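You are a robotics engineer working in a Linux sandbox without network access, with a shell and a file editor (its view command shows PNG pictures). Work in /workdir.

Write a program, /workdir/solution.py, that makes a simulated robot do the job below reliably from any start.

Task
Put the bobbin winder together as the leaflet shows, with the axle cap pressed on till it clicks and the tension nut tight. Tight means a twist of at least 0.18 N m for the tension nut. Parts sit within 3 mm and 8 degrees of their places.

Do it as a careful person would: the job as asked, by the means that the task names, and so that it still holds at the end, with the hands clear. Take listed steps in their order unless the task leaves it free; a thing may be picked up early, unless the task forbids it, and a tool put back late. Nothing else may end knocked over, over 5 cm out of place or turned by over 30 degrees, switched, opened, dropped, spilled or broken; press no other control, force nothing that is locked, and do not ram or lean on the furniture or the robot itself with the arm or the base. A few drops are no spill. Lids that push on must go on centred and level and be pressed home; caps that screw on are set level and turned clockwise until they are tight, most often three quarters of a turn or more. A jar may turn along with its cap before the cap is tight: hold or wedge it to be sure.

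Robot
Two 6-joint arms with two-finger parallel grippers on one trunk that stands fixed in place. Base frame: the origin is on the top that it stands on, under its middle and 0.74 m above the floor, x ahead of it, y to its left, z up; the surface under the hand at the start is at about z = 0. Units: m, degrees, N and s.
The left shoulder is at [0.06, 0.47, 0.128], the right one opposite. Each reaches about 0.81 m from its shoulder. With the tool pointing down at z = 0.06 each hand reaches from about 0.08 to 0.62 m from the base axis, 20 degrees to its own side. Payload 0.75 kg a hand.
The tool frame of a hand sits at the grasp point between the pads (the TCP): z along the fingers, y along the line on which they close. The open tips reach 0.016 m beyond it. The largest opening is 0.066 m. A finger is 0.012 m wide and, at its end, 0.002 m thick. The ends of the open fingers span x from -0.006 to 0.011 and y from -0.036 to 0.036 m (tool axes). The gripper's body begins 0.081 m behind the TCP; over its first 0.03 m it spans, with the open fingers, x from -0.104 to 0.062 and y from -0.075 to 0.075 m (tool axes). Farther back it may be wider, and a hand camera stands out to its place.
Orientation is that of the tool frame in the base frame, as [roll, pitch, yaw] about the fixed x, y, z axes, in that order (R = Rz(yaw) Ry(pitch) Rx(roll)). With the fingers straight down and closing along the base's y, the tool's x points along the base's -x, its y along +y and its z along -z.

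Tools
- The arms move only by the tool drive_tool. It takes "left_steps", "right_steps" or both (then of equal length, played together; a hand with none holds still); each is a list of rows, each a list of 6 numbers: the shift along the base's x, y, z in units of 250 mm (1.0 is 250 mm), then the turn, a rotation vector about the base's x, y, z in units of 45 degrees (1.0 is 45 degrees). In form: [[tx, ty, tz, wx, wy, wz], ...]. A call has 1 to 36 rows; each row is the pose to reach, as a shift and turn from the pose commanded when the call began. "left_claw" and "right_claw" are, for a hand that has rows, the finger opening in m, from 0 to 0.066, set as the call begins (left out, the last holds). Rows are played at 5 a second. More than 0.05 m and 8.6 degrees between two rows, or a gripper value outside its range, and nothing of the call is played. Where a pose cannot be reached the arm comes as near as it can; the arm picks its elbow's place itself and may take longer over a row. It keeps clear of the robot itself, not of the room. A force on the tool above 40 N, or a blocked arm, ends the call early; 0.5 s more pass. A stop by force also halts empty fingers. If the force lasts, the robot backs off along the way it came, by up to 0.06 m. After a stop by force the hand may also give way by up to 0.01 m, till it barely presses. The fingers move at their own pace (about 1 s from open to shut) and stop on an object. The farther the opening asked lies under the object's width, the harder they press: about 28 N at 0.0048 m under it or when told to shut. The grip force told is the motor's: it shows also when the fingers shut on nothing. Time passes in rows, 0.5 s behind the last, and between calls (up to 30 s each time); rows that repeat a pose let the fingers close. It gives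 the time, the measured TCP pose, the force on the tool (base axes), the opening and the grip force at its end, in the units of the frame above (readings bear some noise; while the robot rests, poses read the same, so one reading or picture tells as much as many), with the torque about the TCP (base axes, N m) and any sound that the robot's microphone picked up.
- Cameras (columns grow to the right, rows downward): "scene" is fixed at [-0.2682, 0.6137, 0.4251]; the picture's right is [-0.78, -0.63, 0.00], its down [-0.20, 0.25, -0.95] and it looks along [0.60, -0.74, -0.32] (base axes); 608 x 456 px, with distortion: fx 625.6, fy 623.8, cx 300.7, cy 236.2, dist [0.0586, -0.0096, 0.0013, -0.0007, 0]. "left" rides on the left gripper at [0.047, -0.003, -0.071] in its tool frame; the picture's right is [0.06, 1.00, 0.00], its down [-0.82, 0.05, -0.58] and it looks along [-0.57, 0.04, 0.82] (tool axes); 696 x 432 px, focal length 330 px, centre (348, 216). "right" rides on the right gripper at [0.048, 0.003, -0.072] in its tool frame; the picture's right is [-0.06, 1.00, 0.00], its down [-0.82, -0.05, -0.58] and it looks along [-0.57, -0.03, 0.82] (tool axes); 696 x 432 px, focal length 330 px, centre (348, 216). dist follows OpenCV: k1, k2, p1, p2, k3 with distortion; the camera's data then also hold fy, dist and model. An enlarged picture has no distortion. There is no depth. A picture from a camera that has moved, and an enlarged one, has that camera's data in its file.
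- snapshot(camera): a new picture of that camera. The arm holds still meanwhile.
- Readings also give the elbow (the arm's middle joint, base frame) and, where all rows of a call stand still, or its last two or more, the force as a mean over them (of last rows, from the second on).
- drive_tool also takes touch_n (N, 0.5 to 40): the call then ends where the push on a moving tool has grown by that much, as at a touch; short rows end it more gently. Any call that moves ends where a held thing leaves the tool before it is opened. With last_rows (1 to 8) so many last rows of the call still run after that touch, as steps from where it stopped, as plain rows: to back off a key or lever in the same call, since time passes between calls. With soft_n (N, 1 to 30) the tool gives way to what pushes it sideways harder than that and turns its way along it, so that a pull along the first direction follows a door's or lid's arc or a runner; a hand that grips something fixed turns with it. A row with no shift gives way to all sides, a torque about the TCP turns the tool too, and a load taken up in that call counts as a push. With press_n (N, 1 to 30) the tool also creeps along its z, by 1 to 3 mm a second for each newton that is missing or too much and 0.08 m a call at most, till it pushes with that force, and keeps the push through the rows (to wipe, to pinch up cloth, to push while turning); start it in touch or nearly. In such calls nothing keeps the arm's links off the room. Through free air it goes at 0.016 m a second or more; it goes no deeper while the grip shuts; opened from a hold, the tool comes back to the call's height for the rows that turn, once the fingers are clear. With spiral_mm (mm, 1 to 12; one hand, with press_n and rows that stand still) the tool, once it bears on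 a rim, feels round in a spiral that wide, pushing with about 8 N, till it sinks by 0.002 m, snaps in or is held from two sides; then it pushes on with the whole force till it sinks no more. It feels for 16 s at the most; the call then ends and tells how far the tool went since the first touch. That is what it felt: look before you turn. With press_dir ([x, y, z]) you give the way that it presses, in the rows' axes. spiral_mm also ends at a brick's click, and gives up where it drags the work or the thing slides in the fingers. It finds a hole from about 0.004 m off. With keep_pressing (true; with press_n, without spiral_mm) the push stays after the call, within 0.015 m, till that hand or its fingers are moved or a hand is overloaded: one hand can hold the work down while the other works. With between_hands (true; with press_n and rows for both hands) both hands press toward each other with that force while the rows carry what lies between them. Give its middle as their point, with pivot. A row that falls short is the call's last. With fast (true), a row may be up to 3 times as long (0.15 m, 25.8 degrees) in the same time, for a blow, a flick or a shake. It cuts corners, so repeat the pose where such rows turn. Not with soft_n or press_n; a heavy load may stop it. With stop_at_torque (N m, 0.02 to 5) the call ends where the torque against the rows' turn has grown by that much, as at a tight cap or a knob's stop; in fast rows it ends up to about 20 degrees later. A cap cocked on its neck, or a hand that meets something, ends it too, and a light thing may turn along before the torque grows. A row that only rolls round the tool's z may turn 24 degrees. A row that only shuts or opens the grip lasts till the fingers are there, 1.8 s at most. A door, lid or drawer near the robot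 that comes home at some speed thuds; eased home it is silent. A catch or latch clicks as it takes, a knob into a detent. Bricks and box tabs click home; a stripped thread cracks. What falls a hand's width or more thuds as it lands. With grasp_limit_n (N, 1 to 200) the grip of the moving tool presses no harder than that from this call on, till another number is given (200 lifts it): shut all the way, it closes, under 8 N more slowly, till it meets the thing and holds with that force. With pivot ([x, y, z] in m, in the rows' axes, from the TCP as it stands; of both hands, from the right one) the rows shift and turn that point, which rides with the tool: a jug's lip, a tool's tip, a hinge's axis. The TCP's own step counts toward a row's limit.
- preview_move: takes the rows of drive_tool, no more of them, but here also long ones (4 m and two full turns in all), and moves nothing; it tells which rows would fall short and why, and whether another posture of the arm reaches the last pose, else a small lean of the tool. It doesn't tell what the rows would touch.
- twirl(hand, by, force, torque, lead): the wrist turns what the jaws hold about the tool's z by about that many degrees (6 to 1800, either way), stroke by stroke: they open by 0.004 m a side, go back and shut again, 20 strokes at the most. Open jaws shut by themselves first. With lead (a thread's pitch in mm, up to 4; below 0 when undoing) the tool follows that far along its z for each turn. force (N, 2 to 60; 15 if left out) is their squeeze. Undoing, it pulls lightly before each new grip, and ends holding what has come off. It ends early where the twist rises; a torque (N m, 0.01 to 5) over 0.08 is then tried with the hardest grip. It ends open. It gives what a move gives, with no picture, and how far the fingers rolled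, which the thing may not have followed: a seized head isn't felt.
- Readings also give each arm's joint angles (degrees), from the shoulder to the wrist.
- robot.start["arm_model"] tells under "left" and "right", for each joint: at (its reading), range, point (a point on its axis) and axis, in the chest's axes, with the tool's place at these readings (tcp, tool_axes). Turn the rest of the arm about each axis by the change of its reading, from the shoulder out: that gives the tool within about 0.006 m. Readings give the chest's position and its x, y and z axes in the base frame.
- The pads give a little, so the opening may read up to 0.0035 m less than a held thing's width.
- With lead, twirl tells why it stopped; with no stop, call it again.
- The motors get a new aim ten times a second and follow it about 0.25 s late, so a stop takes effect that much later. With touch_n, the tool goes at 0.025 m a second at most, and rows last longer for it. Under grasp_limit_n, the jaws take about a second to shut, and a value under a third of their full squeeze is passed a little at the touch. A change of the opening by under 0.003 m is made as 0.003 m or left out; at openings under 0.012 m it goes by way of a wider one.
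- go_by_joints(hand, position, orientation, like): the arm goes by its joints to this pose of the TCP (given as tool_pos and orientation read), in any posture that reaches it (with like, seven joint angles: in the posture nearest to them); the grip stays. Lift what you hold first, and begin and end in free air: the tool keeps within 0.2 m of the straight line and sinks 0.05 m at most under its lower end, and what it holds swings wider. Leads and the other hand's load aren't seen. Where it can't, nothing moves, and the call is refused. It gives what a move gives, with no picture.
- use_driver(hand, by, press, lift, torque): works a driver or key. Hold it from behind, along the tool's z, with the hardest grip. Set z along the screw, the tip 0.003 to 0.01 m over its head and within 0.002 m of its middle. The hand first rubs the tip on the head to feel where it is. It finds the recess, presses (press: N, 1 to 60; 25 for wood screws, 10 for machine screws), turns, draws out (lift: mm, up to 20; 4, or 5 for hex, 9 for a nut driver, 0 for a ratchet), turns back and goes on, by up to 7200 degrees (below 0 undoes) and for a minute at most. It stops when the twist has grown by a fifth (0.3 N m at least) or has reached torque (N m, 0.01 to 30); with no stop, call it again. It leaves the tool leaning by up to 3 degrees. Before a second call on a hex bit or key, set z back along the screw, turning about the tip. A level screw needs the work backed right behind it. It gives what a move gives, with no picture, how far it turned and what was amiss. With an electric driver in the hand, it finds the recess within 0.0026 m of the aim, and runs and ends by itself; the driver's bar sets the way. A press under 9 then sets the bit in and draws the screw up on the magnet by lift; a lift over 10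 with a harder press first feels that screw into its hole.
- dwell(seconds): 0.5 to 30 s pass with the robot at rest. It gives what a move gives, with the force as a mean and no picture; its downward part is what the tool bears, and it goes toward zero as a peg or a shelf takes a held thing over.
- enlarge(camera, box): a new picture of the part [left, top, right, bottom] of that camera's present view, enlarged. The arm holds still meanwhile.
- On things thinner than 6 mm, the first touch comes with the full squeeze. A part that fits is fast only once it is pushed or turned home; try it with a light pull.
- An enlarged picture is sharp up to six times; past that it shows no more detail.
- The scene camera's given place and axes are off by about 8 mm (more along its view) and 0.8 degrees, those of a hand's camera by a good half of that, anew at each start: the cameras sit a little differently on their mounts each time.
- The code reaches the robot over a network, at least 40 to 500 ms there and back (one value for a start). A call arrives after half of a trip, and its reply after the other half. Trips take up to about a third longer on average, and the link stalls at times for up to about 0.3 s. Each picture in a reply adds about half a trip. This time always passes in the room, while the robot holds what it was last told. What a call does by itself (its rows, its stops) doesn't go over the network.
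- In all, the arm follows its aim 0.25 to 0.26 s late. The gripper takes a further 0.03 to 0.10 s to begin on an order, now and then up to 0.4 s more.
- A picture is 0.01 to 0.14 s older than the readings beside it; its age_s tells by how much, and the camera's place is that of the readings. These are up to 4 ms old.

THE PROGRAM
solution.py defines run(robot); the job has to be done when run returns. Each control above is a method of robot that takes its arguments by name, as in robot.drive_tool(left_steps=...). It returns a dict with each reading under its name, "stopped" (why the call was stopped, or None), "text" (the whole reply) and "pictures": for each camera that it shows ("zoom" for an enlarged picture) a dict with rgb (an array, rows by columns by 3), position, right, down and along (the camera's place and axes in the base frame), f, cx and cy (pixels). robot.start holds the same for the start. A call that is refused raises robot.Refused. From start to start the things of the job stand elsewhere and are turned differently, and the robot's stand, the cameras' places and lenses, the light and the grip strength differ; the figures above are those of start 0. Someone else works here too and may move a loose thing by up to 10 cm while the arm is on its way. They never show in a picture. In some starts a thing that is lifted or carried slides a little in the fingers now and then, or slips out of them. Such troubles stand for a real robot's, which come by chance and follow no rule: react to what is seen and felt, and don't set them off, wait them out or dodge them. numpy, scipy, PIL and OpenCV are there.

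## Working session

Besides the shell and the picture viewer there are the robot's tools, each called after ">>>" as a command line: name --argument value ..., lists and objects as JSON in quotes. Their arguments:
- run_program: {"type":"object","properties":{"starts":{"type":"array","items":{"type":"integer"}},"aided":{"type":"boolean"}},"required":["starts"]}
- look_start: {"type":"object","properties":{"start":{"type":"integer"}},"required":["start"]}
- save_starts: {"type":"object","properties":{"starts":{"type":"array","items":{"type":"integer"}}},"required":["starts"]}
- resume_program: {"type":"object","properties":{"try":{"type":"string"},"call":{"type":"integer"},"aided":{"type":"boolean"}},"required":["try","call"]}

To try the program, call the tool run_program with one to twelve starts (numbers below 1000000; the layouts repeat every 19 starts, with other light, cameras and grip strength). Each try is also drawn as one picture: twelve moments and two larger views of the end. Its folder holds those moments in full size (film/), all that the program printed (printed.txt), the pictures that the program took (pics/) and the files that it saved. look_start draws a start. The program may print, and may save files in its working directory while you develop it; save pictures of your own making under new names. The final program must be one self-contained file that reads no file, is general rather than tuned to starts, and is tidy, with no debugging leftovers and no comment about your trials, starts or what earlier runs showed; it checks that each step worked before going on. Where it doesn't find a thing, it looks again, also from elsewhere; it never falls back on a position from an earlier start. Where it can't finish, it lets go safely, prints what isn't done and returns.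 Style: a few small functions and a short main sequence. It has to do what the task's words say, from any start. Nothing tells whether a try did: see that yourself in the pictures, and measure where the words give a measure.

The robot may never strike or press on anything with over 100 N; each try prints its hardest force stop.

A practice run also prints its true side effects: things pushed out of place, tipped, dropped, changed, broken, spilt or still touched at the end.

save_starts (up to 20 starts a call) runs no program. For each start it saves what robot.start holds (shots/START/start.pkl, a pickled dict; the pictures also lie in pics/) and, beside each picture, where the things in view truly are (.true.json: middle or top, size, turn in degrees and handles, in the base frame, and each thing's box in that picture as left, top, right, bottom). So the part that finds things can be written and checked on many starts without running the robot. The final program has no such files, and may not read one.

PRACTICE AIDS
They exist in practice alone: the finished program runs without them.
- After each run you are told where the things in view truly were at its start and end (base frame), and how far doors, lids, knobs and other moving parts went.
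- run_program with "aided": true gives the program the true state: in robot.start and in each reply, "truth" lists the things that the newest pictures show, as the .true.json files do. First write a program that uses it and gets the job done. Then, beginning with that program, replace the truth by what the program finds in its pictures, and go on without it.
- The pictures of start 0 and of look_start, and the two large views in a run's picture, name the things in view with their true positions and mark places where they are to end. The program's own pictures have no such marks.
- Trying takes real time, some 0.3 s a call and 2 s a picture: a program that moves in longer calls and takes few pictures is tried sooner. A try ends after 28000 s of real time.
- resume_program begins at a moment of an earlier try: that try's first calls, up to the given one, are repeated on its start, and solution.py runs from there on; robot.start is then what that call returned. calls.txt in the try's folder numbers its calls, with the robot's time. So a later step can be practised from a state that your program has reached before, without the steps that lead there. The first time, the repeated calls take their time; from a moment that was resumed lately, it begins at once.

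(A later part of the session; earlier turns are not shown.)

```bash
cd /workdir && cat src/c_vision.py
```

```text
# ---------------------------------------------------------------- pictures

def camera_pose(picture):
    axes = np.array([picture["right"], picture["down"], picture["along"]]).T
    return frame(Rotation.from_matrix(axes).as_matrix(), picture["position"])


class View:
    """A picture with its camera and, for a hand camera, the pose and opening of that hand."""

    def __init__(self, picture, camera, tool=None, gap=0.0):
        self.rgb, self.camera, self.tool, self.gap = picture["rgb"], camera, tool, gap
        self.eye, self.f = camera[:3, 3], picture["f"]
        self.middle = np.array([picture["cx"], picture["cy"]]) - 0.5
        self.size = np.array(self.rgb.shape[1::-1])
        if "dist" in picture:
            lens = np.array([[self.f, 0, self.middle[0]], [0, picture["fy"], self.middle[1]], [0, 0, 1]])
            pinhole = np.array([[self.f, 0, self.middle[0]], [0, self.f, self.middle[1]], [0, 0, 1]])
            self.rgb = cv2.undistort(self.rgb, lens, np.asarray(picture["dist"], float), None, pinhole)

    def place(self, tool, mount):
        self.tool, self.camera, self.eye = tool, tool @ mount, carry(tool, mount[:3, 3])

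    def depth(self, points):
        return np.maximum((points - self.eye) @ self.camera[:3, 2], 2 * MM)

    def pixels(self, points):
        across = (points - self.eye) @ self.camera[:3, :2]
        return self.middle + self.f * across / self.depth(points)[..., None]

    def on_level(self, pixels, height):
        """Where the rays through these pixels meet a level plane."""
        rays = (np.asarray(pixels) - self.middle) / self.f @ self.camera[:3, :2].T + self.camera[:3, 2]
        return self.eye + rays * (height - self.eye[2]) / np.minimum(rays[..., 2:], -0.01)

    @cached_property
    def colour(self):
        return cv2.GaussianBlur(self.rgb.astype(np.float32), (0, 0), 0.7)

    @cached_property
    def teal(self):
        red, green = self.colour[..., 0], self.colour[..., 1]
        return (green - red) / (cv2.GaussianBlur(green, (0, 0), 6) + 30)

    @cached_property
    def dark(self):
        return 0.5 / (1 + (self.colour.mean(2) / 75) ** 3)

    def channel(self, kind):
        return self.dark if kind == DARK_INSIDE else self.teal

    @cached_property
    def blind(self):
        """The pixels at the picture's border and on the fingers."""
        free = np.ones(self.rgb.shape[:2], np.uint8)
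        for side in (1, -1) if self.tool is not None else ():
            corners = (FINGER_COVER + self.gap / 2 * Y) * [1, side, 1]
            cv2.fillPoly(free, [self.pixels(carry(self.tool, corners)).astype(np.int32)], 0)
        blind = cv2.distanceTransform(free, cv2.DIST_L2, 3) < self.f * 0.009
        blind[:4] = blind[-4:] = blind[:, :4] = blind[:, -4:] = True
        return blind

    def shows(self, points):
        column, row = np.moveaxis(np.clip(self.pixels(points), 0, self.size - 1).astype(int), -1, 0)
        return ~self.blind[row, column]


def sample(image, pixels):
    pixels = np.asarray(pixels, np.float32)
    return cv2.remap(image, pixels[..., 0], pixels[..., 1], cv2.INTER_LINEAR, borderMode=cv2.BORDER_REPLICATE)


# ---------------------------------------------------------------- outlines
# An outline is an array with one row for each sample of an edge: its point, its tangent, the way
# out of the shape and what to look for there.

ANY_EDGE, TEAL_INSIDE, TEAL_OUTSIDE, DARK_INSIDE = 0, 1, -1, 2


def samples(points, tangents, outward, kind):
    return np.hstack([*np.broadcast_arrays(points, tangents, outward), np.full((len(points), 1), kind)])


def circle(middle, radius, count, kind=ANY_EDGE):
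    angles = (np.arange(count) + 0.5) * 2 * np.pi / count
    outward = np.stack([np.cos(angles), np.sin(angles), 0 * angles], 1)
    return samples(middle + radius * outward, np.cross(Z, outward), outward, kind)


def flank(a, b, radius, eye, toward, count, kind=ANY_EDGE):
    """One side of the silhouette of a rod from a to b."""
    along = unit(b - a)
    to_eye = eye - a - along * ((eye - a) @ along)
    across = unit(np.cross(along, to_eye))
    share = min(radius / np.linalg.norm(to_eye), 1.0)
    outward = unit(to_eye) * share + across * np.sign(across @ toward) * np.sqrt(1 - share ** 2)
    points = a + np.outer((np.arange(count) + 0.5) / count, b - a)
    return samples(points + radius * outward, along, outward, kind)


def behind(points, eye, drums):
    """Which points upright drums (x, y, radius, bottom, top) hide from the eye."""
    rays, hidden = eye - points, np.zeros(len(points), bool)
    rise = np.where(abs(rays[:, 2]) < 1e-9, 1e-9, rays[:, 2])
    for x, y, radius, bottom, top in drums:
        ends = np.sort([(bottom - points[:, 2]) / rise, (top - points[:, 2]) / rise], axis=0)
        first, last = np.maximum(ends[0], 0), np.minimum(ends[1], 1)
        offsets = points[:, :2] - [x, y]
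        nearest = np.clip(-(offsets * rays[:, :2]).sum(1) / ((rays[:, :2] ** 2).sum(1) + 1e-12), first, last)
        hidden |= (last > first) & (np.linalg.norm(offsets + nearest[:, None] * rays[:, :2], axis=1) < radius)
    return hidden


def part_outline(part, eye):
    rows = [circle(height * Z, radius, int(np.clip(radius / MM * 5, 20, 100))) for radius, height in part.rings]
    for radius, bottom, top in part.drums:
        count = int((top - bottom) / (1.6 * MM))
        if count >= 3 and np.linalg.norm(eye[:2]) > 1.3 * radius:
            rows += [flank(bottom * Z, top * Z, radius, eye, side * np.cross(Z, eye), count) for side in (1, -1)]
    rows = np.vstack(rows)
    solid = [(0, 0, radius - 0.15 * MM, bottom + 0.1 * MM, top - 0.1 * MM) for radius, bottom, top in part.drums]
    return rows[~behind(rows[:, :3], eye, solid)]


def base_outline(eye, fitted=()):
    """The rim of the plate and the bright faces of its pins where they show against it."""
    rows, half = [], PLATE[:2] / 2 - PLATE_ROUNDING
    for k, (out, along) in enumerate(((X, Y), (Y, X))):
        for side in (1, -1):
            middle, reach = side * half[k] * out - PLATE_ROUNDING * Z, (half[1 - k] - 4 * MM) * along
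            if side * eye[k] < half[k] + 2 * PLATE_ROUNDING:
                rows.append(flank(middle - reach, middle + reach, PLATE_ROUNDING, eye, side * out + Z,
                                  (36, 60)[k], TEAL_INSIDE))
    pins = [(*pin.foot[:2], pin.radius + MM, 0, pin.top - 3 * MM) for pin in PINS]
    parts = [(*part.pin.foot[:2], part.radius + 2 * MM, 0, part.seat + part.height + 4 * MM) for part in fitted]
    faces = np.vstack([circle(pin.foot + (pin.top - MM) * Z, pin.radius, 20, TEAL_OUTSIDE) for pin in PINS]
                      + [circle(pin.foot + pin.seat * Z, pin.collar, 44, TEAL_OUTSIDE) for pin in PINS if pin.collar])
    backdrop = eye + (faces[:, :3] - eye) * eye[2] / (eye[2] - faces[:, 2:3])
    rows = np.vstack(rows + [faces[(abs(backdrop[:, :2]) < PLATE[:2] / 2).all(1) & ~behind(backdrop, eye, parts)]])
    return rows[~behind(rows[:, :3], eye, pins + parts)]


def board_outline(eye):
    corners = np.array([(1, 1, 1), (-1, 1, 1), (-1, -1, 1), (1, -1, 1)]) * BOARD / 2
    return np.vstack([samples(np.linspace(a, b, 40), unit(b - a), np.cross(unit(b - a), Z), TEAL_INSIDE)
                      for a, b in zip(corners, np.roll(corners, -1, 0))])


def finger_outline(gap):
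    rows = []
    for a, b, outward, count in FINGER_EDGES:
        points = (a + np.outer((np.arange(count) + 0.5) / count, np.subtract(b, a))) * MM + gap / 2 * Y
        rows += [samples(points * mirror, unit(np.subtract(b, a)) * mirror, np.multiply(outward, mirror), DARK_INSIDE)
                 for mirror in ([1, 1, 1], [1, -1, 1])]
    return np.vstack(rows)


# ---------------------------------------------------------------- fitting outlines to pictures

Fit = namedtuple("Fit", "pose share least_share count spread")
NO_FIT = Fit(np.eye(4), 0.0, 0.0, 0, np.eye(6))


def placed_outline(view, outline, pose, hidden=None):
    """The samples that the view shows: their points, their normals in the picture and their kinds."""
    rows = outline(carry(inverse(pose), view.eye))
    points = carry(pose, rows[:, :3])
    shown = view.shows(points)
    if hidden:
        shown &= ~hidden(view, points)
    rows, points = rows[shown], points[shown]
    pixels = view.pixels(points)
    tangents, outward = (view.pixels(points + 1e-4 * rows[:, k:k + 3] @ pose[:3, :3].T) - pixels for k in (3, 6))
    normals = unit(tangents[:, ::-1] * [-1, 1])
    return points, normals * np.where((normals * outward).sum(1) < 0, -1, 1)[:, None], rows[:, 9]


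def nearest_edges(view, points, normals, kinds, reach):
    """Pixels of the best edge along each normal, and which samples found one."""
    pixels = view.pixels(points)
    limits = np.maximum(reach * view.f / view.depth(points), 2.0)[:, None]
    steps = np.arange(-np.ceil(limits.max()) - 3, np.ceil(limits.max()) + 3.1, 0.5)
    lines = pixels[:, None] + steps[:, None] * normals[:, None]
    beside = (normals[:, ::-1] * [-1, 1])[:, None]

    def slopes(image):
        return 2 * gaussian_filter1d(sum(sample(image, lines + k * beside) for k in (-1.5, 0, 1.5)) / 3, 1.6, 1, 1)

    if kinds.any():
        strength = -slopes(view.channel(kinds[0])) * np.sign(kinds)[:, None] / 0.009
    else:
        strength = np.linalg.norm(slopes(view.colour), axis=2) / 2.2
    peaks = (strength >= np.roll(strength, 1, 1)) & (strength > np.roll(strength, -1, 1))
    peaks &= (strength > 1) & (abs(steps) <= limits)
    best = np.clip((peaks * np.sqrt(abs(strength)) * np.exp(-0.5 * (steps / limits) ** 2)).argmax(1), 1, len(steps) - 2)
    a, b, c = (strength[np.arange(len(best)), best + k] for k in (-1, 0, 1))
    offsets = steps[best] + np.clip(0.25 * (a - c) / np.minimum(a - 2 * b + c, -1e-9), -0.25, 0.25)
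    return pixels + offsets[:, None] * normals, peaks.any(1)


def misfits(view, pose, local, normals, edges):
    """How far samples lie from their edges, the derivative by the pose, and the noise, all in m."""
    points = carry(pose, local)
    pixels, scale = view.pixels(points), view.depth(points) / view.f
    by_shift = np.c_[normals, -((pixels - view.middle) * normals).sum(1) / view.f] @ view.camera[:3, :3].T
    return (((pixels - edges) * normals).sum(1) * scale, np.c_[by_shift, np.cross(points - pose[:3, 3], by_shift)],
            np.hypot(0.3 * scale, 0.05 * MM))


def fit(views, outline, pose, reaches, guess, shift, tilt, hidden=None):
    """Draws the pose onto the edges, looking for them within each reach (mm) in turn.

    shift and tilt tell how far the guess may be off. The fit holds the pose, the share of the samples
    that lie on an edge (in all, and in the direction with the fewest), their count and the pose's covariance.
    """
    prior = np.diag(np.r_[shift * np.ones(3), np.radians(tilt) * np.ones(3)] ** -2.0)
    for reach in np.multiply(reaches, MM):
        matches, shown = [], 1e-6 * np.eye(2)
        for view in views:
            points, normals, kinds = placed_outline(view, outline, pose, hidden)
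            if len(points):
                edges, found = nearest_edges(view, points, normals, kinds, reach)
                matches.append((view, carry(inverse(pose), points[found]), normals[found], edges[found]))
                shown += normals.T @ normals
        if not matches:
            return NO_FIT._replace(pose=pose)
        for _ in range(4):
            errors, slopes, noise = map(np.concatenate, zip(*(misfits(m[0], pose, *m[1:]) for m in matches)))
            width = np.maximum(reach / 4, 1.5 * noise)
            weights = 1 / (1 + (errors / width) ** 2) ** 2 / (2 * width) ** 2
            stiffness = (slopes.T * weights) @ slopes + prior
            pose = moved(pose, np.linalg.solve(stiffness, prior @ difference(pose, guess) - slopes.T @ (weights * errors)))
    on_edge = np.vstack([normals for _, _, normals, _ in matches])[abs(errors) < 2.5 * noise]
    least_share = np.linalg.eigvals(np.linalg.solve(shown, on_edge.T @ on_edge)).real.min()
    return Fit(pose, len(on_edge) / np.trace(shown), least_share, len(on_edge), np.linalg.inv(stiffness))


def merit(found):
    return found.count * found.share ** 0.5


def best_of(fits):
    return max(fits, key=merit, default=NO_FIT)


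@lru_cache(4)
def edge_field(view, kind, blur):
    """The slope of the channel in which edges of this kind show; for any edge, the colours' structure tensor."""
    if kind:
        image = cv2.GaussianBlur(view.channel(kind), (0, 0), blur)
        field = np.dstack([cv2.Sobel(image, -1, *d) / 8 for d in ((1, 0), (0, 1))])
    else:
        gx, gy = (cv2.Sobel(np.log(view.colour + 20), -1, *d) / 8 for d in ((1, 0), (0, 1)))
        field = cv2.GaussianBlur(np.dstack([(gx * gx).sum(2), (gx * gy).sum(2), (gy * gy).sum(2)]), (0, 0), blur)
    return field * ~view.blind[..., None]


def edge_support(view, points, normals, kinds, shifts, step):
    """For each shift of the samples, how well edges run along them (0 to 1)."""
    blur = max(round(1.2 * step * view.f / view.depth(points).mean()) / 2, 0.8)
    field = edge_field(view, kinds[0], blur)
    scores, (nx, ny) = [], normals.T.astype(np.float32)
    for some in np.array_split(shifts, len(shifts) // 4000 + 1):
        values = np.moveaxis(sample(field, view.pixels(points + some[:, None])), -1, 0)
        if kinds.any():
            gx, gy = values
            strength = (-(gx * nx + gy * ny) * np.sign(kinds) - abs(gx * ny - gy * nx)) * blur / 0.03
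        else:
            xx, xy, yy = values
            across = np.maximum(xx * nx * nx + 2 * xy * nx * ny + yy * ny * ny, 0)
            strength = (np.sqrt(across) - np.sqrt(np.maximum(xx + yy - across, 0))) * np.sqrt(blur) / 0.05
        strength = np.maximum(strength, 0)
        scores.append((strength / (1 + strength)).mean(1))
    return np.concatenate(scores)


def search(view, outline, pose, span, rise, step, hidden=None, keep=3):
    """The poses with the most edge support, within span beside the given one and rise along the ray."""
    points, normals, kinds = placed_outline(view, outline, pose, hidden)
    if len(points) < 10:
        return []
    ray = unit(pose[:3, 3] - view.eye)
    beside = unit(np.cross(view.camera[:3, 1], ray))
    counts = int(span / step), int(span / step), int(rise / (5 * step))
    grid = np.stack(np.meshgrid(*(np.arange(-n, n + 1) for n in counts), indexing="ij"), -1)
    shifts = grid @ (step * np.array([beside, np.cross(ray, beside), 5 * ray]))
    every = slice(None, None, max(1, len(points) // 70))
    scores = edge_support(view, points[every], normals[every], kinds[every], shifts.reshape(-1, 3), step)
    scores = scores.reshape(grid.shape[:3])
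    peaks = scores == maximum_filter(scores, (5, 5, 9))
    return [shifted(pose, shift) for shift in shifts[peaks][np.argsort(-scores[peaks])[:keep]]]


def fit_fingers(view, tool, gap):
    rows = finger_outline(gap)
    return best_of(fit([view], lambda eye: rows, pose, (3, 2, 1, 0.6, 0.6), pose, 0.02, 0.4)
                   for pose in search(view, lambda eye: rows, tool, 0.016, 0.028, 0.0008))


def fit_base(views, guess, shift, tilt, fitted=(), hidden=None):
    """The winder base, near a guess that is off by about that shift and tilt."""
    outline = partial(base_outline, fitted=fitted)
    starts, reaches = [guess], (3, 2, 1, 0.6, 0.6)
    if np.max(shift) > 3 * MM:
        starts += search(views[0], outline, guess, 2.5 * shift, 2 * shift, 0.003, hidden, keep=2)
        reaches = (8, 6, 4) + reaches
    return best_of(fit(views, outline, start, reaches, guess, shift, tilt, hidden) for start in starts)


def find_base(view, fitted=(), hidden=None):
    """The winder base, looked for all round the biggest teal patch."""
    grid = np.stack(np.meshgrid(np.arange(0, 0.6, 0.004), np.arange(-0.4, 0.4, 0.004), [PLATE_TOP]), -1)[:, :, 0]
    teal = (sample(view.teal, view.pixels(grid)) > 0.12) & view.shows(grid)
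    count, patches, stats, _ = cv2.connectedComponentsWithStats(cv2.erode(teal.astype(np.uint8), np.ones((5, 5))))
    if count < 2 or stats[1:, cv2.CC_STAT_AREA].max() < 250:
        return NO_FIT
    middle = grid[patches == 1 + stats[1:, cv2.CC_STAT_AREA].argmax()].mean(0)
    found = best_of(fit_base([view], frame(turn(Z, yaw), middle), 0.02, 5.0, fitted, hidden) for yaw in range(0, 360, 10))
    return best_of(fit_base([view], spun(found.pose, yaw), 0.01, 5.0, fitted, hidden) for yaw in (0, 180))


def find_board(views, base):
    """The board on which the winder base stands."""
    guess = frame(position=base[:3, 3] * [1, 1, 0])
    starts = [frame(position=pose[:3, 3] * [1, 1, 0]) for view in views for pose in search(view, board_outline, guess, 0.16, 0, 0.005)]
    return best_of(fit(views, board_outline, start, (30, 20, 12, 8, 4), start, (0.1, 0.1, MM), (0.1, 0.1, 10)) for start in starts)


def find_handle(view, wheel):
    """The wheel's pose, turned till its x points at the wooden handle, which is yellower than the wheel."""
    yaws = np.arange(0, 360, 2)
    poses = [spun(wheel, yaw) for yaw in yaws]
    points = np.array([carry(pose, HANDLE_FOOT + np.outer(np.linspace(0.014, 0.04, 10), Z)) for pose in poses])
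    red, green, blue = np.moveaxis(sample(view.colour, view.pixels(points)), -1, 0)
    wooden = np.clip((green - blue) / (red + 20), 0, 0.2) * view.shows(points)
    return poses[gaussian_filter1d(wooden @ np.linspace(2, 1, 10), 3, mode="wrap").argmax()]


def fit_part(view, part, guess, shift, tilt, hidden=None):
    """A part, near a guess that is off by about that shift (one figure, or one for each axis) and tilt."""
    outline, step = partial(part_outline, part), max(part.radius / 22, 0.8 * MM)

    def fitted(start):
        return fit([view], outline, start, (2, 1.5, 1, 0.6, 0.4), guess, shift, tilt, hidden)

    found = best_of(map(fitted, [guess] + search(view, outline, guess, 2.5 * np.max(shift), 2 * np.min(shift), step, hidden)))
    ray = unit(found.pose[:3, 3] - view.eye)
    return best_of([found] + [fitted(shifted(found.pose, k * MM * ray)) for k in (-8, -4, 4, 8)])


def resting(part, rotation, point):
    """The part turned so, with its middle over the point and its lowest edge at the point's height."""
    (radii, heights), axis = part.rings.T, rotation[:, 2]
    lowest = (heights * axis[2] - radii * np.hypot(*axis[:2])).min()
    return frame(rotation, point - axis * [1, 1, 0] * part.height / 2 - lowest * Z)


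def ways_to_lie(view, part, point, hidden):
    """Fits of a part near this point of the table: the best one upright and the best few turned any way."""
    outline, span, fits = partial(part_outline, part), 6 * MM + part.size / 2, []
    around, reaches = max(16, part.size / MM * 0.9), np.geomspace(span / MM / 3, 1.5, 5)
    for tilt in np.arange(0, 46 if part is WHEEL else 113 if part in REVERSIBLE else 181, 22.5):
        for yaw in np.linspace(0, 360, int(around * np.sin(np.radians(tilt)) + 1), endpoint=False):
            guess = resting(part, turn(Z, yaw) @ turn(Y, tilt), point + 3 * MM * Z)
            fits += [fit([view], outline, start, reaches, start, 8 * MM, 15.0, hidden)
                     for start in search(view, outline, guess, span, 0, span / 10, hidden, keep=3 if tilt == 0 else 1)]
        if tilt == 0:
            standing, fits = best_of(fit_part(view, part, found.pose, 4 * MM, 4.0, hidden) for found in fits), []
            if standing.share > 0.72:
                break
    return [standing] + [fit_part(view, part, found.pose, 3 * MM, 8.0, hidden) for found in sorted(fits, key=merit)[-5:]]
```

```bash
cd /workdir && cat src/g_find.py src/e_bench.py
```

```text
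# ---------------------------------------------------------------- measuring things from near by

def vantages(bench, point):
    """Arms and poses for seeing the point at a slant, each from another side, the easiest first."""
    drums, options = bench.drums(), []
    for arm, yaw, lean in product(bench.arms, YAWS[::2], (-25, -12, 0, 15, 30, 45)):
        pose = looking_pose(arm, point, yaw, lean, 0.2)
        eye = carry(pose, arm.mount[:3, 3])
        cost = (effort(bench, arm, pose, OPEN, drums, 0) + abs(angle(eye - point, Z) - 32) / 12
                + 8 * share_hidden(arm, pose, point, drums) + 0.3 * abs(arm.joints_for(pose)[5]))
        options += [(cost, arm, pose, eye - point)] * bool(np.isfinite(cost))
    while options:
        _, arm, pose, ray = min(options, key=lambda option: option[0])
        yield arm, pose
        options = [option for option in options if angle(option[3], ray) > 30]


def measure(bench, arm, part, guess, shift, tilt):
    """The part's pose from an enlarged picture, or None if it is not near the guess."""
    view = arm.look_at(carry(guess, part.height / 2 * Z), part.size + 2 * np.max(shift))
    found = fit_part(view, part, guess, shift, tilt, bench.hidden_by(without=part))
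    dbg("measure", part.name, "moved", F(difference(guess, found.pose)[:3] * 1e3), "tilt", F(angle(found.pose[:3, 2], Z)), "share", F(found.share, 2), found.count)
    if not good(found, 0.4, 30):
        return None
    return find_handle(view, found.pose) if part is WHEEL and arm.load is None else found.pose


def look_over(bench):
    """Finds the base anew, wherever it is, in pictures from above. Gives these pictures."""
    views = [view for arm in bench.arms for view, _ in look_round(bench, arm)]

    def fitted(guess, shift):
        yaw = heading(guess[:3, 0]) + 180 * (guess[:3, 0] @ bench.base[:3, 0] < 0)
        return fit_base(views, frame(turn(Z, yaw), (*guess[:2, 3], PLATE_TOP)), shift, (0.1, 0.1, 3.0), bench.fitted, bench.hidden_by())

    found = fitted(bench.base, 3 * MM)
    if not good(found, 0.8):
        found = best_of([found] + [fitted(find_base(view, bench.fitted).pose, 8 * MM) for view in views])
    dbg("look over", F(difference(bench.base, found.pose)[:3] * 1e3), F(np.degrees(difference(bench.base, found.pose)[3:]), 2), F(found.share, 2), found.count)
    if not good(found, 0.5, 150):
        raise Trouble("the winder base was not found")
    bench.base = found.pose
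    return views


def measure_base(bench, arm, pin, tool):
    """Brings the base's pose up to date from wide pictures and close ones of the pin, taken at or near this pose."""
    seen = False
    for pose in islice(clear_views(bench, arm, tool), 3):
        bench.travel(arm, pose)
        views = [arm.look(), arm.look_at(carry(bench.base, pin.foot + pin.top / 2 * Z), 0.06)]
        for shift, most_doubt in ((3 * MM, 3 * MM), (0.012, 1.5 * MM)):
            found = fit_base(views, bench.base, shift, (0.4, 0.4, 4.0), bench.fitted, bench.hidden_by())
            doubt = np.sqrt(np.diag(found.spread)[:3].max())
            dbg("base moved", F(difference(bench.base, found.pose)[:3] * 1e3), F(np.degrees(difference(bench.base, found.pose)[3:]), 2), "share", F(found.share, 2), found.count, "sd", F(np.sqrt(np.diag(found.spread))[:3] * 1e3, 2), "sight", base_in_sight(bench, arm, pose))
            if good(found) and doubt < most_doubt and abs(found.pose[2, 3] - PLATE_TOP) < 6 * MM:
                bench.base, seen = found.pose, True
                if doubt < MM:
                    return
                break
    if not seen:
        look_over(bench)
        raise Trouble("the winder base was not seen where it had been")


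def height_on_pin(bench, part, expected=0.0, arm=None):
    """How far above its seat the part is on its pin, or None. One that is seen askew there counts as loose.

    An arm that has just left the part looks first.
    """
    seat = bench.seat(part)
    for arm, vantage in chain([(arm, None)] if arm else [], islice(vantages(bench, seat[:3, 3]), 2)):
        arm.set_gap(OPEN)
        if vantage is not None:
            measure_base(bench, arm, part.pin, vantage)
            bench.travel(arm, vantage)
        pose = measure(bench, arm, part, shifted(bench.seat(part), expected * Z), 2.5 * MM, 4.0)
        if pose is not None:
            x, y, height = carry(inverse(bench.seat(part)), pose[:3, 3])
            if np.hypot(x, y) < 2.5 * MM and angle(pose[:3, 2], Z) < 6 and -2.3 * MM < height < part.play + 2.3 * MM:
                bench.loose.pop(part, None)
                return height
            if height > 0:
                bench.loose[part] = pose
    return None


# ---------------------------------------------------------------- finding parts on the table

CELL = 2 * MM
TINT_AXES = np.array([(1, -1, 0), (0, 1, -1), (1 / 6, 1 / 6, 1 / 6)], np.float32)


def table_maps(bench, views):
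    """Points all over the table and, for each view, their tints and which of them it shows."""
    grid = np.stack(np.meshgrid(np.arange(-0.16, 0.62, CELL), np.arange(-0.54, 0.54, CELL), [0.0]), -1)[:, :, 0]
    level = bench.level(grid)
    grid[..., 2] = level + 0.01
    known = [(x, y, radius + 2 * MM, 0, top) for part, place in bench.places() for x, y, radius, _, top in part_drums(part, place)]
    maps = []
    for view in views:
        shown = binary_erosion(view.shows(grid), iterations=2) & (unit(view.eye - grid)[..., 2] > 0.5)
        shown[shown] = ~behind(grid[shown], view.eye, known)
        if (shown & (level == BOARD[2])).sum() > 1000:
            logs = np.log(cv2.GaussianBlur(sample(view.colour, view.pixels(grid)), (0, 0), 1.2) + 12)
            maps.append(((logs - np.median(logs[shown & (level == BOARD[2])], axis=0)) @ TINT_AXES.T, shown))
    return grid, maps


def spots_like(bench, part, grid, maps):
    """The places that have the part's tint and differ from all round them, the likeliest first."""
    reach = (part.size + 8 * MM) / CELL
    scores, counts = np.zeros(grid.shape[:2]), np.full(grid.shape[:2], 0.5)
    for tints, shown in maps:
        around = [np.where(np.roll(shown, step, (0, 1)), np.linalg.norm(tints - np.roll(tints, step, (0, 1)), axis=2), 0.08)
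                  for step in circle(0, reach, 16)[:, :2].round().astype(int)]
        contrast = np.partition(around, 1, axis=0)[1]
        unlike = np.min([np.linalg.norm(tints - tint, axis=2) for tint in part.tints], axis=0)
        scores += shown * contrast / (contrast + 0.12) / (1 + (unlike / 0.22) ** 4)
        counts += shown
    scores = cv2.GaussianBlur(scores / counts, (0, 0), part.radius / 2 / CELL)
    x, y, _ = np.moveaxis(grid, -1, 0)
    ahead, beside, _ = np.moveaxis(carry(inverse(bench.board), grid), -1, 0)
    scores[(ahead > BOARD[0] / 2 + 0.01) | (abs(beside) > 0.39) | (x < 0.01)] *= 0.35
    scores[ahead > BOARD[0] / 2 + 0.04] = 0
    for spot in bench.searched[part]:
        scores[np.linalg.norm(grid - spot, axis=2) < 0.02] *= 0.6
    for drum in set(bench.drums()) - set(bench.pegs):
        scores[np.hypot(x - drum[0], y - drum[1]) < drum[2] + 4 * MM] = 0
    peaks = (scores == maximum_filter(scores, int(1.3 * reach))) & (scores > 0.05)
    dbg("spots", part.name, *(f"{F(p[:2] * 1e3, 0)} ({s:.2f})" for s, p in sorted(zip(scores[peaks], grid[peaks]), key=lambda spot: -spot[0])[:4]))
    return grid[peaks][np.argsort(-scores[peaks])]


def standing_or_lying(part, pose):
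    """A measured pose, put exactly on end if it is nearly so."""
    axis = pose[:3, 2]
    if min(angle(axis, Z), angle(axis, -Z)) > 8:
        return pose
    return turned(pose, turn_onto(axis, np.sign(axis[2]) * Z), carry(pose, part.grip * Z))


def telling(found):
    """Whether a fit has edges all round it, and not just along some straight lines."""
    return good(found, 0.38, 45) and found.least_share > 0.34


def agree(part, a, b):
    middles = [carry(found.pose, part.height / 2 * Z) for found in (a, b)]
    return np.linalg.norm(np.subtract(*middles)) < 7 * MM and angle(a.pose[:3, 2], b.pose[:3, 2]) < 10


def identify(bench, suspects, point):
    """Looks closely at a point for one of these parts. A doubtful fit has to hold in a picture from another side."""
    guesses, views, hidden = [], [], bench.hidden_by()
    for arm, vantage in islice(vantages(bench, point), 3):
        arm.set_gap(OPEN)
        bench.travel(arm, vantage)
        view = arm.look_at(point, max(part.size for part in suspects) * 1.3 + 0.01)
        new = [(view, part, found) for part in suspects for found in ways_to_lie(view, part, point - 0.01 * Z, hidden)]
        new = [guess for guess in new if telling(guess[2]) and bench.has_room(guess[1], guess[2].pose)]
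        sure = [(merit(found), view, part, found) for _, part, found in new if found.share > 0.72 and angle(found.pose[:3, 2], Z) < 8]
        for (own, part, found), other in [] if sure else chain(product(guesses, [view]), product(new, views)):
            again = fit_part(other, part, found.pose, 2 * MM, 3.0, hidden)
            if telling(again) and agree(part, found, again) and found.share + again.share > 0.95:
                sure.append((merit(found) + merit(again), own, part, found))
        dbg("identify", F(point[:2] * 1e3, 0), "new", *(f"{p.name[-3:]}/{angle(f.pose[:3, 2], Z):.0f}/{f.share:.2f}" for _, p, f in sorted(new, key=lambda g: -merit(g[2]))[:4]), "sure", *(f"{p.name[-3:]}/{angle(f.pose[:3, 2], Z):.0f}/{m:.0f}" for m, _, p, f in sorted(sure, key=lambda g: -g[0])[:4]))
        if sure:
            _, view, part, found = max(sure, key=lambda entry: entry[0])
            return note_place(bench, part, find_handle(view, found.pose) if part is WHEEL else found.pose)
        guesses, views = guesses + new, views + [view]
        if len(views) > 1 and not guesses:
            return


def note_place(bench, part, pose):
    """Notes where a part lies, with its y level if it is round, and the peg that it stands on."""
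    pose = standing_or_lying(part, pose)
    if part is not WHEEL and abs(pose[2, 2]) < 0.999:
        across = np.cross(Z, pose[:3, 2]) @ pose[:3, :3]
        pose = spun(pose, heading(across) - 90)
    bench.loose[part] = pose
    dbg("FOUND", part.name, F(carry(pose, part.height / 2 * Z) * 1e3), "tilt", F(angle(pose[:3, 2], Z)))
    if pose[2, 2] > 0.999 and pose[2, 3] > bench.level(pose[:3, 3]) + 4 * MM:
        bench.pegs.append((*pose[:2, 3], 0.007, 0, pose[2, 3] + 0.012))


def find_parts(bench, views, most):
    """For each part whose place is not known, looks closely at so many spots in these pictures that are like it."""
    def missing():
        return [part for part in PARTS if part not in bench.loose and part not in bench.fitted]

    grid, maps = table_maps(bench, views)
    for part in sorted(missing(), key=lambda part: -part.size):
        for point in spots_like(bench, part, grid, maps)[:most] if part in missing() else ():
            alike = [other for other in missing() if other.tints is part.tints and other.rings is not part.rings]
            bench.searched[part].append(point)
            with suppress(Trouble):
                identify(bench, [part] + alike, point)
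            if part in bench.loose:
                break

# ---------------------------------------------------------------- the room and the ways through it

CRUISE = 0.125  # the height of the fingertips, or of what they carry, on the way
ROBOT = [(0, 0, 0.05, 0, 0.08), (0, 0, 0.028, 0, 0.6),  # the trunk, and the feet and turrets of the arms
         *((0.06, y, radius, 0, top) for y in (0.47, -0.47) for radius, top in ((0.085, 0.02), (0.06, 0.18)))]
LEAFLET_GAP, LEAFLET_SLOPE, LEAFLET_SIDE = 0.015, 0.3, 0.32  # it stands behind the board and leans away


def box_points(low, high, spacing):
    """Points on the faces of a box."""
    points = np.array(list(product(*(np.linspace(a, b, int((b - a) / spacing) + 2) for a, b in zip(low, high)))))
    return points[((points == low) | (points == high)).any(1)]


@lru_cache
def hand_points(gap):
    """Points all over the fingers, the gripper's body, the camera and the wrist, in the tool frame."""
    fingers = [(x, side * (gap / 2 / MM + y), 16 - up) for up in (0, 4, 8, 13, 19, 26, 33, 41, 50, 59, 68, 77, 87)
               for x in np.linspace(-1.8 - 0.36 * up, 7.8 + 0.2 * min(up, 40), 3 + up // 14)
               for y in np.linspace(0, min(1.6 + 0.437 * up, 30), 2 + up // 18) for side in (1, -1)]
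    return MM * np.vstack([fingers, box_points((-40, -75, -111), (45, 75, -78), 10),
                           box_points((-104, -30, -150), (-40, 30, -78), 11), box_points((30, -25, -125), (72, 25, -63), 11),
                           box_points((-45, -45, -240), (45, 45, -111), 31)])


def part_drums(part, place):
    """Upright drums (x, y, radius, bottom, top) that make up a part at this place."""
    if angle(place[:3, 2], Z) > 15:
        x, y, z = carry(place, part.height / 2 * Z)
        return [(x, y, part.size, 0, z + part.radius)]
    x, y, z = place[:3, 3]
    drums = [(x, y, radius, z + bottom, z + top) for radius, bottom, top in part.drums]
    return drums + (part_drums(HANDLE, place @ frame(position=HANDLE_FOOT)) if part is WHEEL else [])


def beside_plate(base, points):
    """How far the points lie outside the outline of the winder base's plate."""
    return (abs(carry(inverse(base), points))[..., :2] - PLATE[:2] / 2).max(-1)


class Bench:
    """The arms, and what is known of the board, the winder base and the parts."""

    def __init__(self, robot):
        self.arms = [Arm(robot, "left"), Arm(robot, "right")]
        self.board = self.base = None
        self.loose, self.fitted, self.pegs = {}, [], []
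        self.searched = {part: [] for part in PARTS}  # the spots where each part has been looked for

    def seat(self, part):
        return self.base @ frame(position=part.pin.foot + part.seat * Z)

    def places(self):
        return [*self.loose.items(), *((part, self.seat(part)) for part in self.fitted)]

    def has_room(self, part, pose):
        """Whether the part can be at this pose: not sunk in, not afloat and not where another one is."""
        middle = carry(pose, part.height / 2 * Z)
        above = pose[2, 3] - resting(part, pose[:3, :3], middle)[2, 3] + middle[2] - self.level(middle)
        others = [carry(place, other.height / 2 * Z) for other, place in self.places() if other is not part]
        return -7 * MM < above < 0.045 and all(np.linalg.norm(middle - other) > 7 * MM for other in others)

    def clicked(self):
        """Whether a click has been heard since a part was last taken."""
        return any(arm.clicked for arm in self.arms)

    def drums(self, without=None):
        drums = ROBOT + self.pegs
        for pin in PINS:
            x, y, z = carry(self.base, pin.foot)
            drums += [(x, y, pin.radius, z, z + pin.top), (x, y, pin.collar, z, z + pin.seat)]
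        return drums + [drum for part, place in self.places() if part is not without for drum in part_drums(part, place)]

    def level(self, points):
        """The height of the table, the board or the plate under the points."""
        on_board = (abs(carry(inverse(self.board), points))[..., :2] < BOARD[:2] / 2).all(-1)
        return np.where(beside_plate(self.base, points) < 0, PLATE_TOP, on_board * BOARD[2])

    def clearance(self, tool, gap, drums):
        """How far the hand keeps from these drums, the table, the plate, the leaflet and whatever lies beside the board."""
        points, (x, y, radius, _, top) = carry(tool, hand_points(round(gap, 3))), np.transpose(drums)[..., None]
        to_drums = np.maximum(np.hypot(points[:, 0] - x, points[:, 1] - y) - radius, points[:, 2] - top)
        high = points[points[:, 2] > carry(tool, TIP)[2] + 0.015]
        to_plate = (abs(carry(inverse(self.base), points) + PLATE[2] * Z) - PLATE * [0.5, 0.5, 1]).max(1)
        ahead, beside, up = carry(inverse(self.board), high).T
        to_leaflet = np.maximum(BOARD[0] / 2 + LEAFLET_GAP + LEAFLET_SLOPE * up - ahead, abs(beside) - LEAFLET_SIDE)
        to_clutter = np.maximum(BOARD[1] / 2 + 0.09 - abs(beside), up - 0.12)
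        body = points[carry(inverse(tool), points)[:, 2] < -0.06]
        over_plate = self.level(carry(tool, TIP)) == PLATE_TOP
        return min(to_drums.min(), to_leaflet.min(), to_clutter.min(), (body[:, 2] - self.level(body)).min(),
                   np.inf if over_plate else to_plate.min())

    def path_to(self, arm, goal):
        """Rows of joint angles that take the hand up, across and down to the goal."""
        def cruising(pose):
            lowest = min(carry(pose, TIP)[2], (pose @ arm.held)[2, 3] if arm.load else np.inf)
            return shifted(pose, max(CRUISE - lowest, 0) * Z)

        def trouble_on(path):
            poses = [arm.pose_at(joints) for joints in path[::2]]
            return (max(0.02 - min(self.clearance(pose, arm.gap, ROBOT) for pose in poses), 0)
                    + 0.01 * max(max(map(arm.strain, poses)) - 1, 0) + 1e-5 * len(path))

        start, end = cruising(arm.pose), cruising(goal)
        ways = [[start, end, goal]]
        for x, y in ((0.27, 0.2), (0.24, 0.1), (0.32, 0.28)):
            hub = (x, arm.side * y, max(start[2, 3], end[2, 3]))
            ways.append([start, frame(start[:3, :3], hub), frame(end[:3, :3], hub), end, goal])
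        dbg("path", *([F(min(map(trouble_on, map(arm.route, ways))) * 1e3)] if self.board is not None else []))
        return arm.route(ways[0]) if self.board is None else min(map(arm.route, ways), key=trouble_on)

    def go(self, arm, goal, unless_within):
        if np.linalg.norm(difference(arm.pose, goal) * [1, 1, 1, 0.1, 0.1, 0.1]) > unless_within:
            arm.follow(self.path_to(arm, goal))

    def park(self, arm):
        self.go(arm, frame(pointing_down(-90 * arm.side), (0.3, 0.36 * arm.side, 0.26)), 0.03)

    def travel(self, arm, goal):
        """Takes the other hand out of the way and this one to the goal."""
        self.park(self.arms[arm is self.arms[0]])
        self.go(arm, goal, 0.012)

    def hidden_by(self, without=None):
        """A test for the points that the other parts hide."""
        places = self.places() + [(arm.load, arm.pose @ arm.held) for arm in self.arms if arm.load]
        drums = [drum for part, place in places if part is not without for drum in part_drums(part, place)]
        return lambda view, points: behind(points, view.eye, drums)
```

```bash
cd /workdir && cat src/d_arm.py src/f_survey.py
```

```text
# ---------------------------------------------------------------- the arms

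JOINTS = [0, 1, 3, 4, 5, 6]
PLAY = np.radians([0.22, 0.62, 0.4, 0.12, 0.08, 0.28])  # how far each joint trails its aim
LEAST_MOVE = np.radians(0.08)
SWING = np.radians([-20, 76.3])  # the first joint's room between the wall and the trunk
LEAST_BEND = np.radians(10)  # a straighter wrist flips round
LONGEST_REACH = 0.588  # from shoulder to wrist
ELBOW_ROOM = 0.03  # how far an elbow may swing out beyond its shoulder, toward the wall
OPEN = 0.066


class Trouble(Exception):
    """A step did not work out."""


def turn_between(axis, a, b):
    """The turn about the axis, in radians, that brings a nearest to b."""
    return np.arctan2(axis @ np.cross(a, b), a @ b - (a @ axis) * (b @ axis))


class Chain:
    """The kinematics of an arm, from the model that the robot gives."""

    def __init__(self, model, chest):
        self.rest, self.limits = np.radians(model["at"])[JOINTS], np.radians(np.add(model["range"], [2, -2]))[JOINTS]
        self.limits[0], self.limits[4, 0] = SWING, LEAST_BEND
        self.points, self.axes = carry(chest, model["point"])[JOINTS], unit(np.array(model["axis"])[JOINTS])
        self.tool = frame(Rotation.from_matrix(np.transpose(model["tool_axes"])).as_matrix(), carry(chest, model["tcp"]))
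        self.shoulder, self.elbow, self.wrist = self.points[[1, 2, 4]]
        self.wrist_in_tool = carry(inverse(self.tool), self.wrist)

    def link(self, joints, count):
        """How the link behind so many joints has moved from its rest."""
        motion = np.eye(4)
        for point, axis, change in list(zip(self.points, self.axes, joints - self.rest))[:count]:
            rotation = spin(axis * change)
            motion = motion @ frame(rotation, point - rotation @ point)
        return motion

    def pose(self, joints):
        return self.link(joints, 6) @ self.tool

    def solve(self, pose):
        """The joint angles for a pose, elbow up and wrist bent down; out of reach, the arm is stretched."""
        axes, upper, fore = self.axes, self.elbow - self.shoulder, self.wrist - self.elbow
        reach, change = carry(pose, self.wrist_in_tool) - self.shoulder, np.zeros(6)
        change[0] = turn_between(axes[0], upper + fore, reach)
        cosine = (reach @ reach - upper @ upper - fore @ fore) / (2 * np.linalg.norm(upper) * np.linalg.norm(fore))
        change[2] = np.arccos(np.clip(cosine, -1, 1)) - turn_between(axes[2], upper, fore)
        change[1] = turn_between(axes[1], upper + spin(axes[2] * change[2]) @ fore, reach @ spin(axes[0] * change[0]))
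        hand = self.link(self.rest + change, 3)[:3, :3].T @ pose[:3, :3] @ self.tool[:3, :3].T
        outward = axes[5] * np.sign(axes[5] @ self.tool[:3, 2])
        change[4] = np.radians(angle(fore, hand @ outward)) - turn_between(axes[4], fore, outward)
        change[3] = turn_between(axes[3], spin(axes[4] * change[4]) @ outward, hand @ outward)
        roll = (spin(axes[3] * change[3]) @ spin(axes[4] * change[4])).T @ hand
        change[5] = turn_between(axes[5], axes[4], roll @ axes[4])
        return (self.rest + change + np.pi) % (2 * np.pi) - np.pi


class Arm:
    """One arm with its hand and camera. Poses are true ones: the readings put right by offsets."""

    def __init__(self, robot, name):
        self.robot, self.name, self.side = robot, name, 1 if name == "left" else -1
        self.chain = Chain(robot.start["arm_model"][name], frame(position=robot.start["chest position"]))
        self.offsets, self.lag = np.zeros(6), np.zeros(6)
        self.load = self.held = None  # the part in the fingers, and its pose in the tool frame
        self.clicked = False
        self.mishaps = []  # the poses in which a step has failed
        self.lookout_sides = cycle((0.2, 0.11, 0.29))  # how far to its side it goes to look round, by turns
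        self.note(robot.start)
        self.command = frame(turn_onto(self.pose[:3, 2], -Z) @ self.pose[:3, :3], self.pose[:3, 3])
        self.sag = self.chain.solve(self.command) - self.joints
        self.lens = robot.start["pictures"][name]
        self.told_mount = inverse(self.pose) @ camera_pose(self.lens)
        self.mount = self.measured_mount(self.lens)

    def measured_mount(self, picture):
        """The camera's pose in the tool frame, from where it sees the open fingers."""
        for _ in range(3):
            view = View(picture, camera_pose(picture))
            fingers = fit_fingers(view, view.camera @ inverse(self.told_mount), self.gap)
            if fingers.share > 0.6:
                return inverse(fingers.pose) @ view.camera
            self.follow(self.route([shifted(self.pose, 0.03 * self.side * Y)]))
            picture = self.robot.snapshot(camera=self.name)["pictures"][self.name]
        raise Trouble(f"the {self.name} camera does not make out the fingers")

    def note(self, reply):
        rotation = Rotation.from_euler("xyz", reply[f"{self.name}_orientation"], degrees=True).as_matrix()
        self.joints = self.chain.solve(frame(rotation, reply[f"{self.name}_tool_pos"]))
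        self.gap, self.twist = reply[f"{self.name}_finger_gap"], -rotation[:, 2] @ reply[f"{self.name}_wrist_torque"]
        self.clicked |= any(sound in str(reply.get("heard")) for sound in ("snap", "click"))
        return reply

    @property
    def pose(self):
        return self.pose_at(self.joints)

    def pose_at(self, joints):
        return self.chain.pose(joints + self.offsets)

    def joints_for(self, pose):
        return self.chain.solve(pose) - self.offsets

    def elbow_out(self, joints):
        return self.side * (carry(self.chain.link(joints, 2), self.chain.elbow) - self.chain.shoulder)[1]

    def strain(self, pose):
        """0 for a pose well within the arm's range, 1 at its limit and more beyond it."""
        joints = self.joints_for(pose)
        to_limits = np.degrees(np.minimum(joints - self.chain.limits[:, 0], self.chain.limits[:, 1] - joints))
        reach = np.linalg.norm(carry(pose, self.chain.wrist_in_tool) - self.chain.shoulder)
        return max(0, *(1 - (to_limits - [1.5, 3, 3, 13, 2, 13]) / 6), 1 + (reach - LONGEST_REACH) / 0.03,
                   self.elbow_out(joints) / ELBOW_ROOM)

    def mishaps_near(self, pose):
        weights = 1, 1, 0.3, 0.08, 0.08, 0.08
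        return sum(np.linalg.norm(difference(mishap, pose) * weights) < 0.035 for mishap in self.mishaps)

    def within_reach(self, pose):
        """The pose, drawn in if it lies too far out, or pushed out if the elbow has no room."""
        out = carry(pose, self.chain.wrist_in_tool) - self.chain.shoulder
        beyond = np.linalg.norm(out[:2]) - np.sqrt((LONGEST_REACH + MM) ** 2 - out[2] ** 2)
        pose = shifted(pose, -max(beyond, 0) * unit(out * [1, 1, 0]))
        while self.elbow_out(self.joints_for(pose)) > ELBOW_ROOM + 3 * MM:
            pose = shifted(pose, 2 * MM * unit(out * [1, 1, 0]))
        return pose

    def view_of(self, picture):
        self.joints = self.chain.solve(camera_pose(picture) @ inverse(self.told_mount))
        return View(picture, self.pose @ self.mount, self.pose, self.gap)

    def look(self):
        return self.view_of(self.robot.snapshot(camera=self.name)["pictures"][self.name])

    def look_at(self, point, reach):
        """An enlarged picture of all within reach of the point."""
        wide = View(self.lens, self.pose @ self.mount)
        half = wide.size / 2 * np.clip(2 * reach * wide.f / wide.depth(point) / wide.size[1], 0.2, 1)
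        middle = np.clip(wide.pixels(point), half, wide.size - half)
        box = np.r_[middle - half, middle + half].round().astype(int).tolist()
        return self.view_of(self.robot.enlarge(camera=self.name, box=box)["pictures"]["zoom"])

    def send(self, aims, **options):
        """Plays rows of joint angles. Each joint ends short of its command by its sag and its lag."""
        poses = [self.chain.pose(np.clip(aim + self.sag, *self.chain.limits.T)) for aim in aims]
        first = difference(self.command, poses[0])
        count = int(max(np.linalg.norm(first[:3]) / 0.045, np.linalg.norm(first[3:]) / 0.14)) + 1
        rows = [first * k / count for k in range(1, count)] + [difference(self.command, pose) for pose in poses]
        rows = (rows / np.repeat([0.25, np.pi / 4], 3)).tolist()
        try:
            reply = self.note(self.robot.drive_tool(**{f"{self.name}_steps": rows}, **options))
        except self.robot.Refused as refusal:
            raise Trouble(f"a move of the {self.name} arm was refused: {refusal}") from refusal
        reply["short"] = reply["stopped"] or "out of reach" in reply["text"]
        self.command = self.chain.pose(self.joints + self.sag) if reply["short"] else poses[-1]
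        self.lag = self.chain.solve(self.command) - self.sag - self.joints
        return reply

    def drive(self, path, free=True, **options):
        """Leads each joint along the path by its play. With free, nothing is touched, so the sag shows."""
        before, lag, aims = self.joints, self.lag, []
        for last, joints in zip([before, *path], path):
            lag = np.where(abs(joints - last) > LEAST_MOVE, np.sign(joints - last) * PLAY, lag)
            aims.append(joints + lag)
        reply = self.send(aims, **options)
        if free and not reply["short"]:
            way = abs(self.joints - before)
            sagged = (self.lag - lag) * (1 - np.exp(-0.5 * (way > np.radians(0.03)) - way.max() / 0.1))
            self.sag, self.lag = self.sag + sagged, self.lag - sagged
        return reply

    def follow(self, path, **options):
        for start in range(0, len(path), 30):
            stopped = self.drive(path[start:start + 30], **options)["stopped"]
            if stopped:
                raise Trouble(f"the {self.name} arm was stopped: {stopped}")

    def route(self, poses, step=0.03):
        """Rows of joint angles that take the hand straight from pose to pose, turning as its joints allow."""
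        rows = [self.joints]
        for pose in map(self.within_reach, poses):
            first, change = rows[-1], self.joints_for(pose) - rows[-1]
            probes = [self.pose_at(first + share * change) for share in np.linspace(0, 1, 5)]
            start, shift = probes[0][:3, 3], pose[:3, 3] - probes[0][:3, 3]
            turning = 4 * max(np.linalg.norm(difference(a, b)[3:]) for a, b in zip(probes, probes[1:]))
            count = int(max(np.linalg.norm(shift) / step, turning / 0.1)) + 1
            way = (frame(self.pose_at(first + share * change)[:3, :3], start + share * shift) for share in np.arange(1, count + 1) / count)
            rows += map(self.joints_for, map(self.within_reach, way))
        return rows[1:]

    def settle(self, pose, within):
        """Goes straight to the pose and corrects till it is within that distance; the height counts a third."""
        def off(pose):
            return np.linalg.norm(difference(pose, aim) * [1, 1, 0.33, 0.03, 0.03, 0.01])

        aim, sag = self.within_reach(pose), self.sag
        if off(pose) > within + 2 * MM:
            raise Trouble(f"the {self.name} hand cannot reach its place")
        for _ in range(6):
            if off(self.pose) > within:
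                self.follow(self.route([aim], 0.015))
        if off(self.pose) > within + 3 * MM:
            self.sag = sag
            self.ease()
            raise Trouble(f"the {self.name} hand does not get to its place")

    def lower(self, pose, step=3 * MM, **options):
        """Goes slowly to a pose where something may be in the way. Tells how far above it the hand stays."""
        path = self.route([pose], step)
        stopped = self.drive(path + path[-1:], free=False, **options)["stopped"]
        if stopped:
            raise Trouble(f"the {self.name} arm was stopped: {stopped}")
        return self.pose[2, 3] - pose[2, 3]

    def sweep(self, poses, **options):
        """Goes through poses a few degrees apart. Tells whether it was stopped on the way."""
        path = [self.joints_for(pose) for pose in poses]
        return any(self.drive(rows, free=False, **options)["stopped"] for rows in np.array_split(path, len(path) // 25 + 1))

    def ease(self):
        """Takes back the push that the arm has built up against something."""
        aim = self.joints + np.clip(self.lag, -PLAY / 2, PLAY / 2)
        self.send([aim, aim])

    def rise(self, by, step=0.01):
        self.follow(self.route([shifted(self.pose, by * Z)], step))

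    def set_gap(self, gap):
        self.send([self.joints + self.lag] * 2, **{f"{self.name}_claw": float(min(gap, OPEN))})

    def grips(self, part):
        return -4 * MM < self.gap - part.width < 2.5 * MM

# ---------------------------------------------------------------- looking round

LOOKOUTS = ((0.34, 30), (0.26, 25), (0.32, -5), (0.26, -15))  # x and lean of a hand that looks down from high up
Sighting = namedtuple("Sighting", "arm joints base spread")  # the base's pose in the camera's frame


def good(found, share=0.6, count=60):
    return found.share >= share and found.count >= count


def look_round(bench, arm):
    """Pictures from high above the arm's half of the table, each with its joint angles."""
    shots, y = [], next(arm.lookout_sides)
    for x, lean in LOOKOUTS:
        bench.travel(arm, frame(pointing_down(180, lean), (x, arm.side * y, 0.31)))
        shots.append((arm.look(), arm.joints))
    return shots


def looking_pose(arm, point, yaw, lean, distance):
    """The hand's pose in which its camera has the point at this distance, a little above the fingertips."""
    axes = pointing_down(yaw, lean)
    return frame(axes, point - axes @ (distance * turn(Y, -20) @ Z + arm.mount[:3, 3]))


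def sighting_of(arm, joints, view, found):
    return [Sighting(arm, joints, inverse(view.camera) @ found.pose, found.spread)] if good(found, 0.7, 100) else []


def calibrate(bench, sightings):
    """Finds the joint offsets and camera tilts with which all sightings show the base level and in one place."""
    mounts = {arm: arm.mount for arm in bench.arms}
    start = upright(sightings[-1].arm.pose_at(sightings[-1].joints) @ sightings[-1].arm.mount @ sightings[-1].base)
    doubts = np.r_[np.radians([1.5, 0.7, 0.7, 2.5, 2.5, 2.5, 0.4, 0.4, 0.4] * 2), 0.05, 0.05, 0.2]
    noise = np.diag(np.repeat([0.5 * MM, np.radians(0.15)], 3) ** 2)
    weights = [np.linalg.inv(np.linalg.cholesky(sighting.spread + noise)) for sighting in sightings]

    def errors(unknowns):
        values = unknowns * doubts
        for arm, own in zip(bench.arms, values[:18].reshape(2, 9)):
            arm.offsets, arm.mount = own[:6], turned(mounts[arm], spin(own[6:]), TIP)
        bench.base = frame(spin(values[20] * Z) @ start[:3, :3], (*(start[:2, 3] + values[18:20]), PLATE_TOP))
        return np.concatenate([unknowns] + [weight @ difference(bench.base, arm.pose_at(joints) @ arm.mount @ base)
                                            for weight, (arm, joints, base, _) in zip(weights, sightings)])

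    left = errors(least_squares(errors, np.zeros(21), loss="soft_l1", f_scale=2.0).x)
    dbg("calib", len(sightings), F(np.degrees(bench.arms[0].offsets)), "|", F(np.degrees(bench.arms[1].offsets)), "| tilt", F(left[6:9] * .4), F(left[15:18] * .4), "rms", F(left[21:].std(), 2), F(abs(left[21:]).max()), "base", F(bench.base[:3, 3] * 1e3), F(heading(bench.base[:3, 0])))
    return left


def sight_base(bench, arm, shots):
    """Sightings of the base in these pictures and in closer ones from three sides."""
    for view, _ in sorted(shots, key=lambda shot: -(shot[0].teal > 0.12)[~shot[0].blind].sum()):
        found = find_base(view) if bench.base is None else fit_base([view], bench.base, 0.025, 5.0)
        if good(found, 0.7, 120):
            bench.base = found.pose
            break
    if bench.base is None:
        return []
    sightings = [s for view, joints in shots for s in sighting_of(arm, joints, view, fit_base([view], bench.base, 0.015, 4.0))]
    for yaw in (-170, -90, -10):
        poses = [looking_pose(arm, bench.base[:3, 3], arm.side * yaw + aside, lean, 0.23)
                 for aside, lean in product((0, 25, -25, 50, -50), (20, 10, 30, 0, -10))]
        bench.travel(arm, min(poses, key=lambda pose: max(arm.strain(pose), 0.5)))
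        view = arm.look()
        sightings += sighting_of(arm, arm.joints, view, fit_base([view], bench.base, 0.015, 4.0))
    return sightings


def survey(bench):
    """Calibrates both arms on the winder base and finds the board. Gives the pictures from above."""
    shots, sightings = {}, []
    for arm in bench.arms * 2:
        if sum(sighting.arm is arm for sighting in sightings) < 3:
            shots[arm] = look_round(bench, arm)
            sightings += sight_base(bench, arm, shots[arm])
    if not all(sum(sighting.arm is arm for sighting in sightings) >= 2 for arm in bench.arms):
        raise Trouble("the winder base was not found")
    calibrate(bench, sightings)
    for arm in bench.arms:
        for view, joints in shots[arm]:
            view.place(arm.pose_at(joints), arm.mount)
    views = [view for arm in bench.arms for view, _ in shots[arm]]
    bench.board = upright(find_board(views, bench.base).pose)
    dbg("board", F(bench.board[:3, 3] * 1e3), F(heading(bench.board[:3, 0])))
    return views
```

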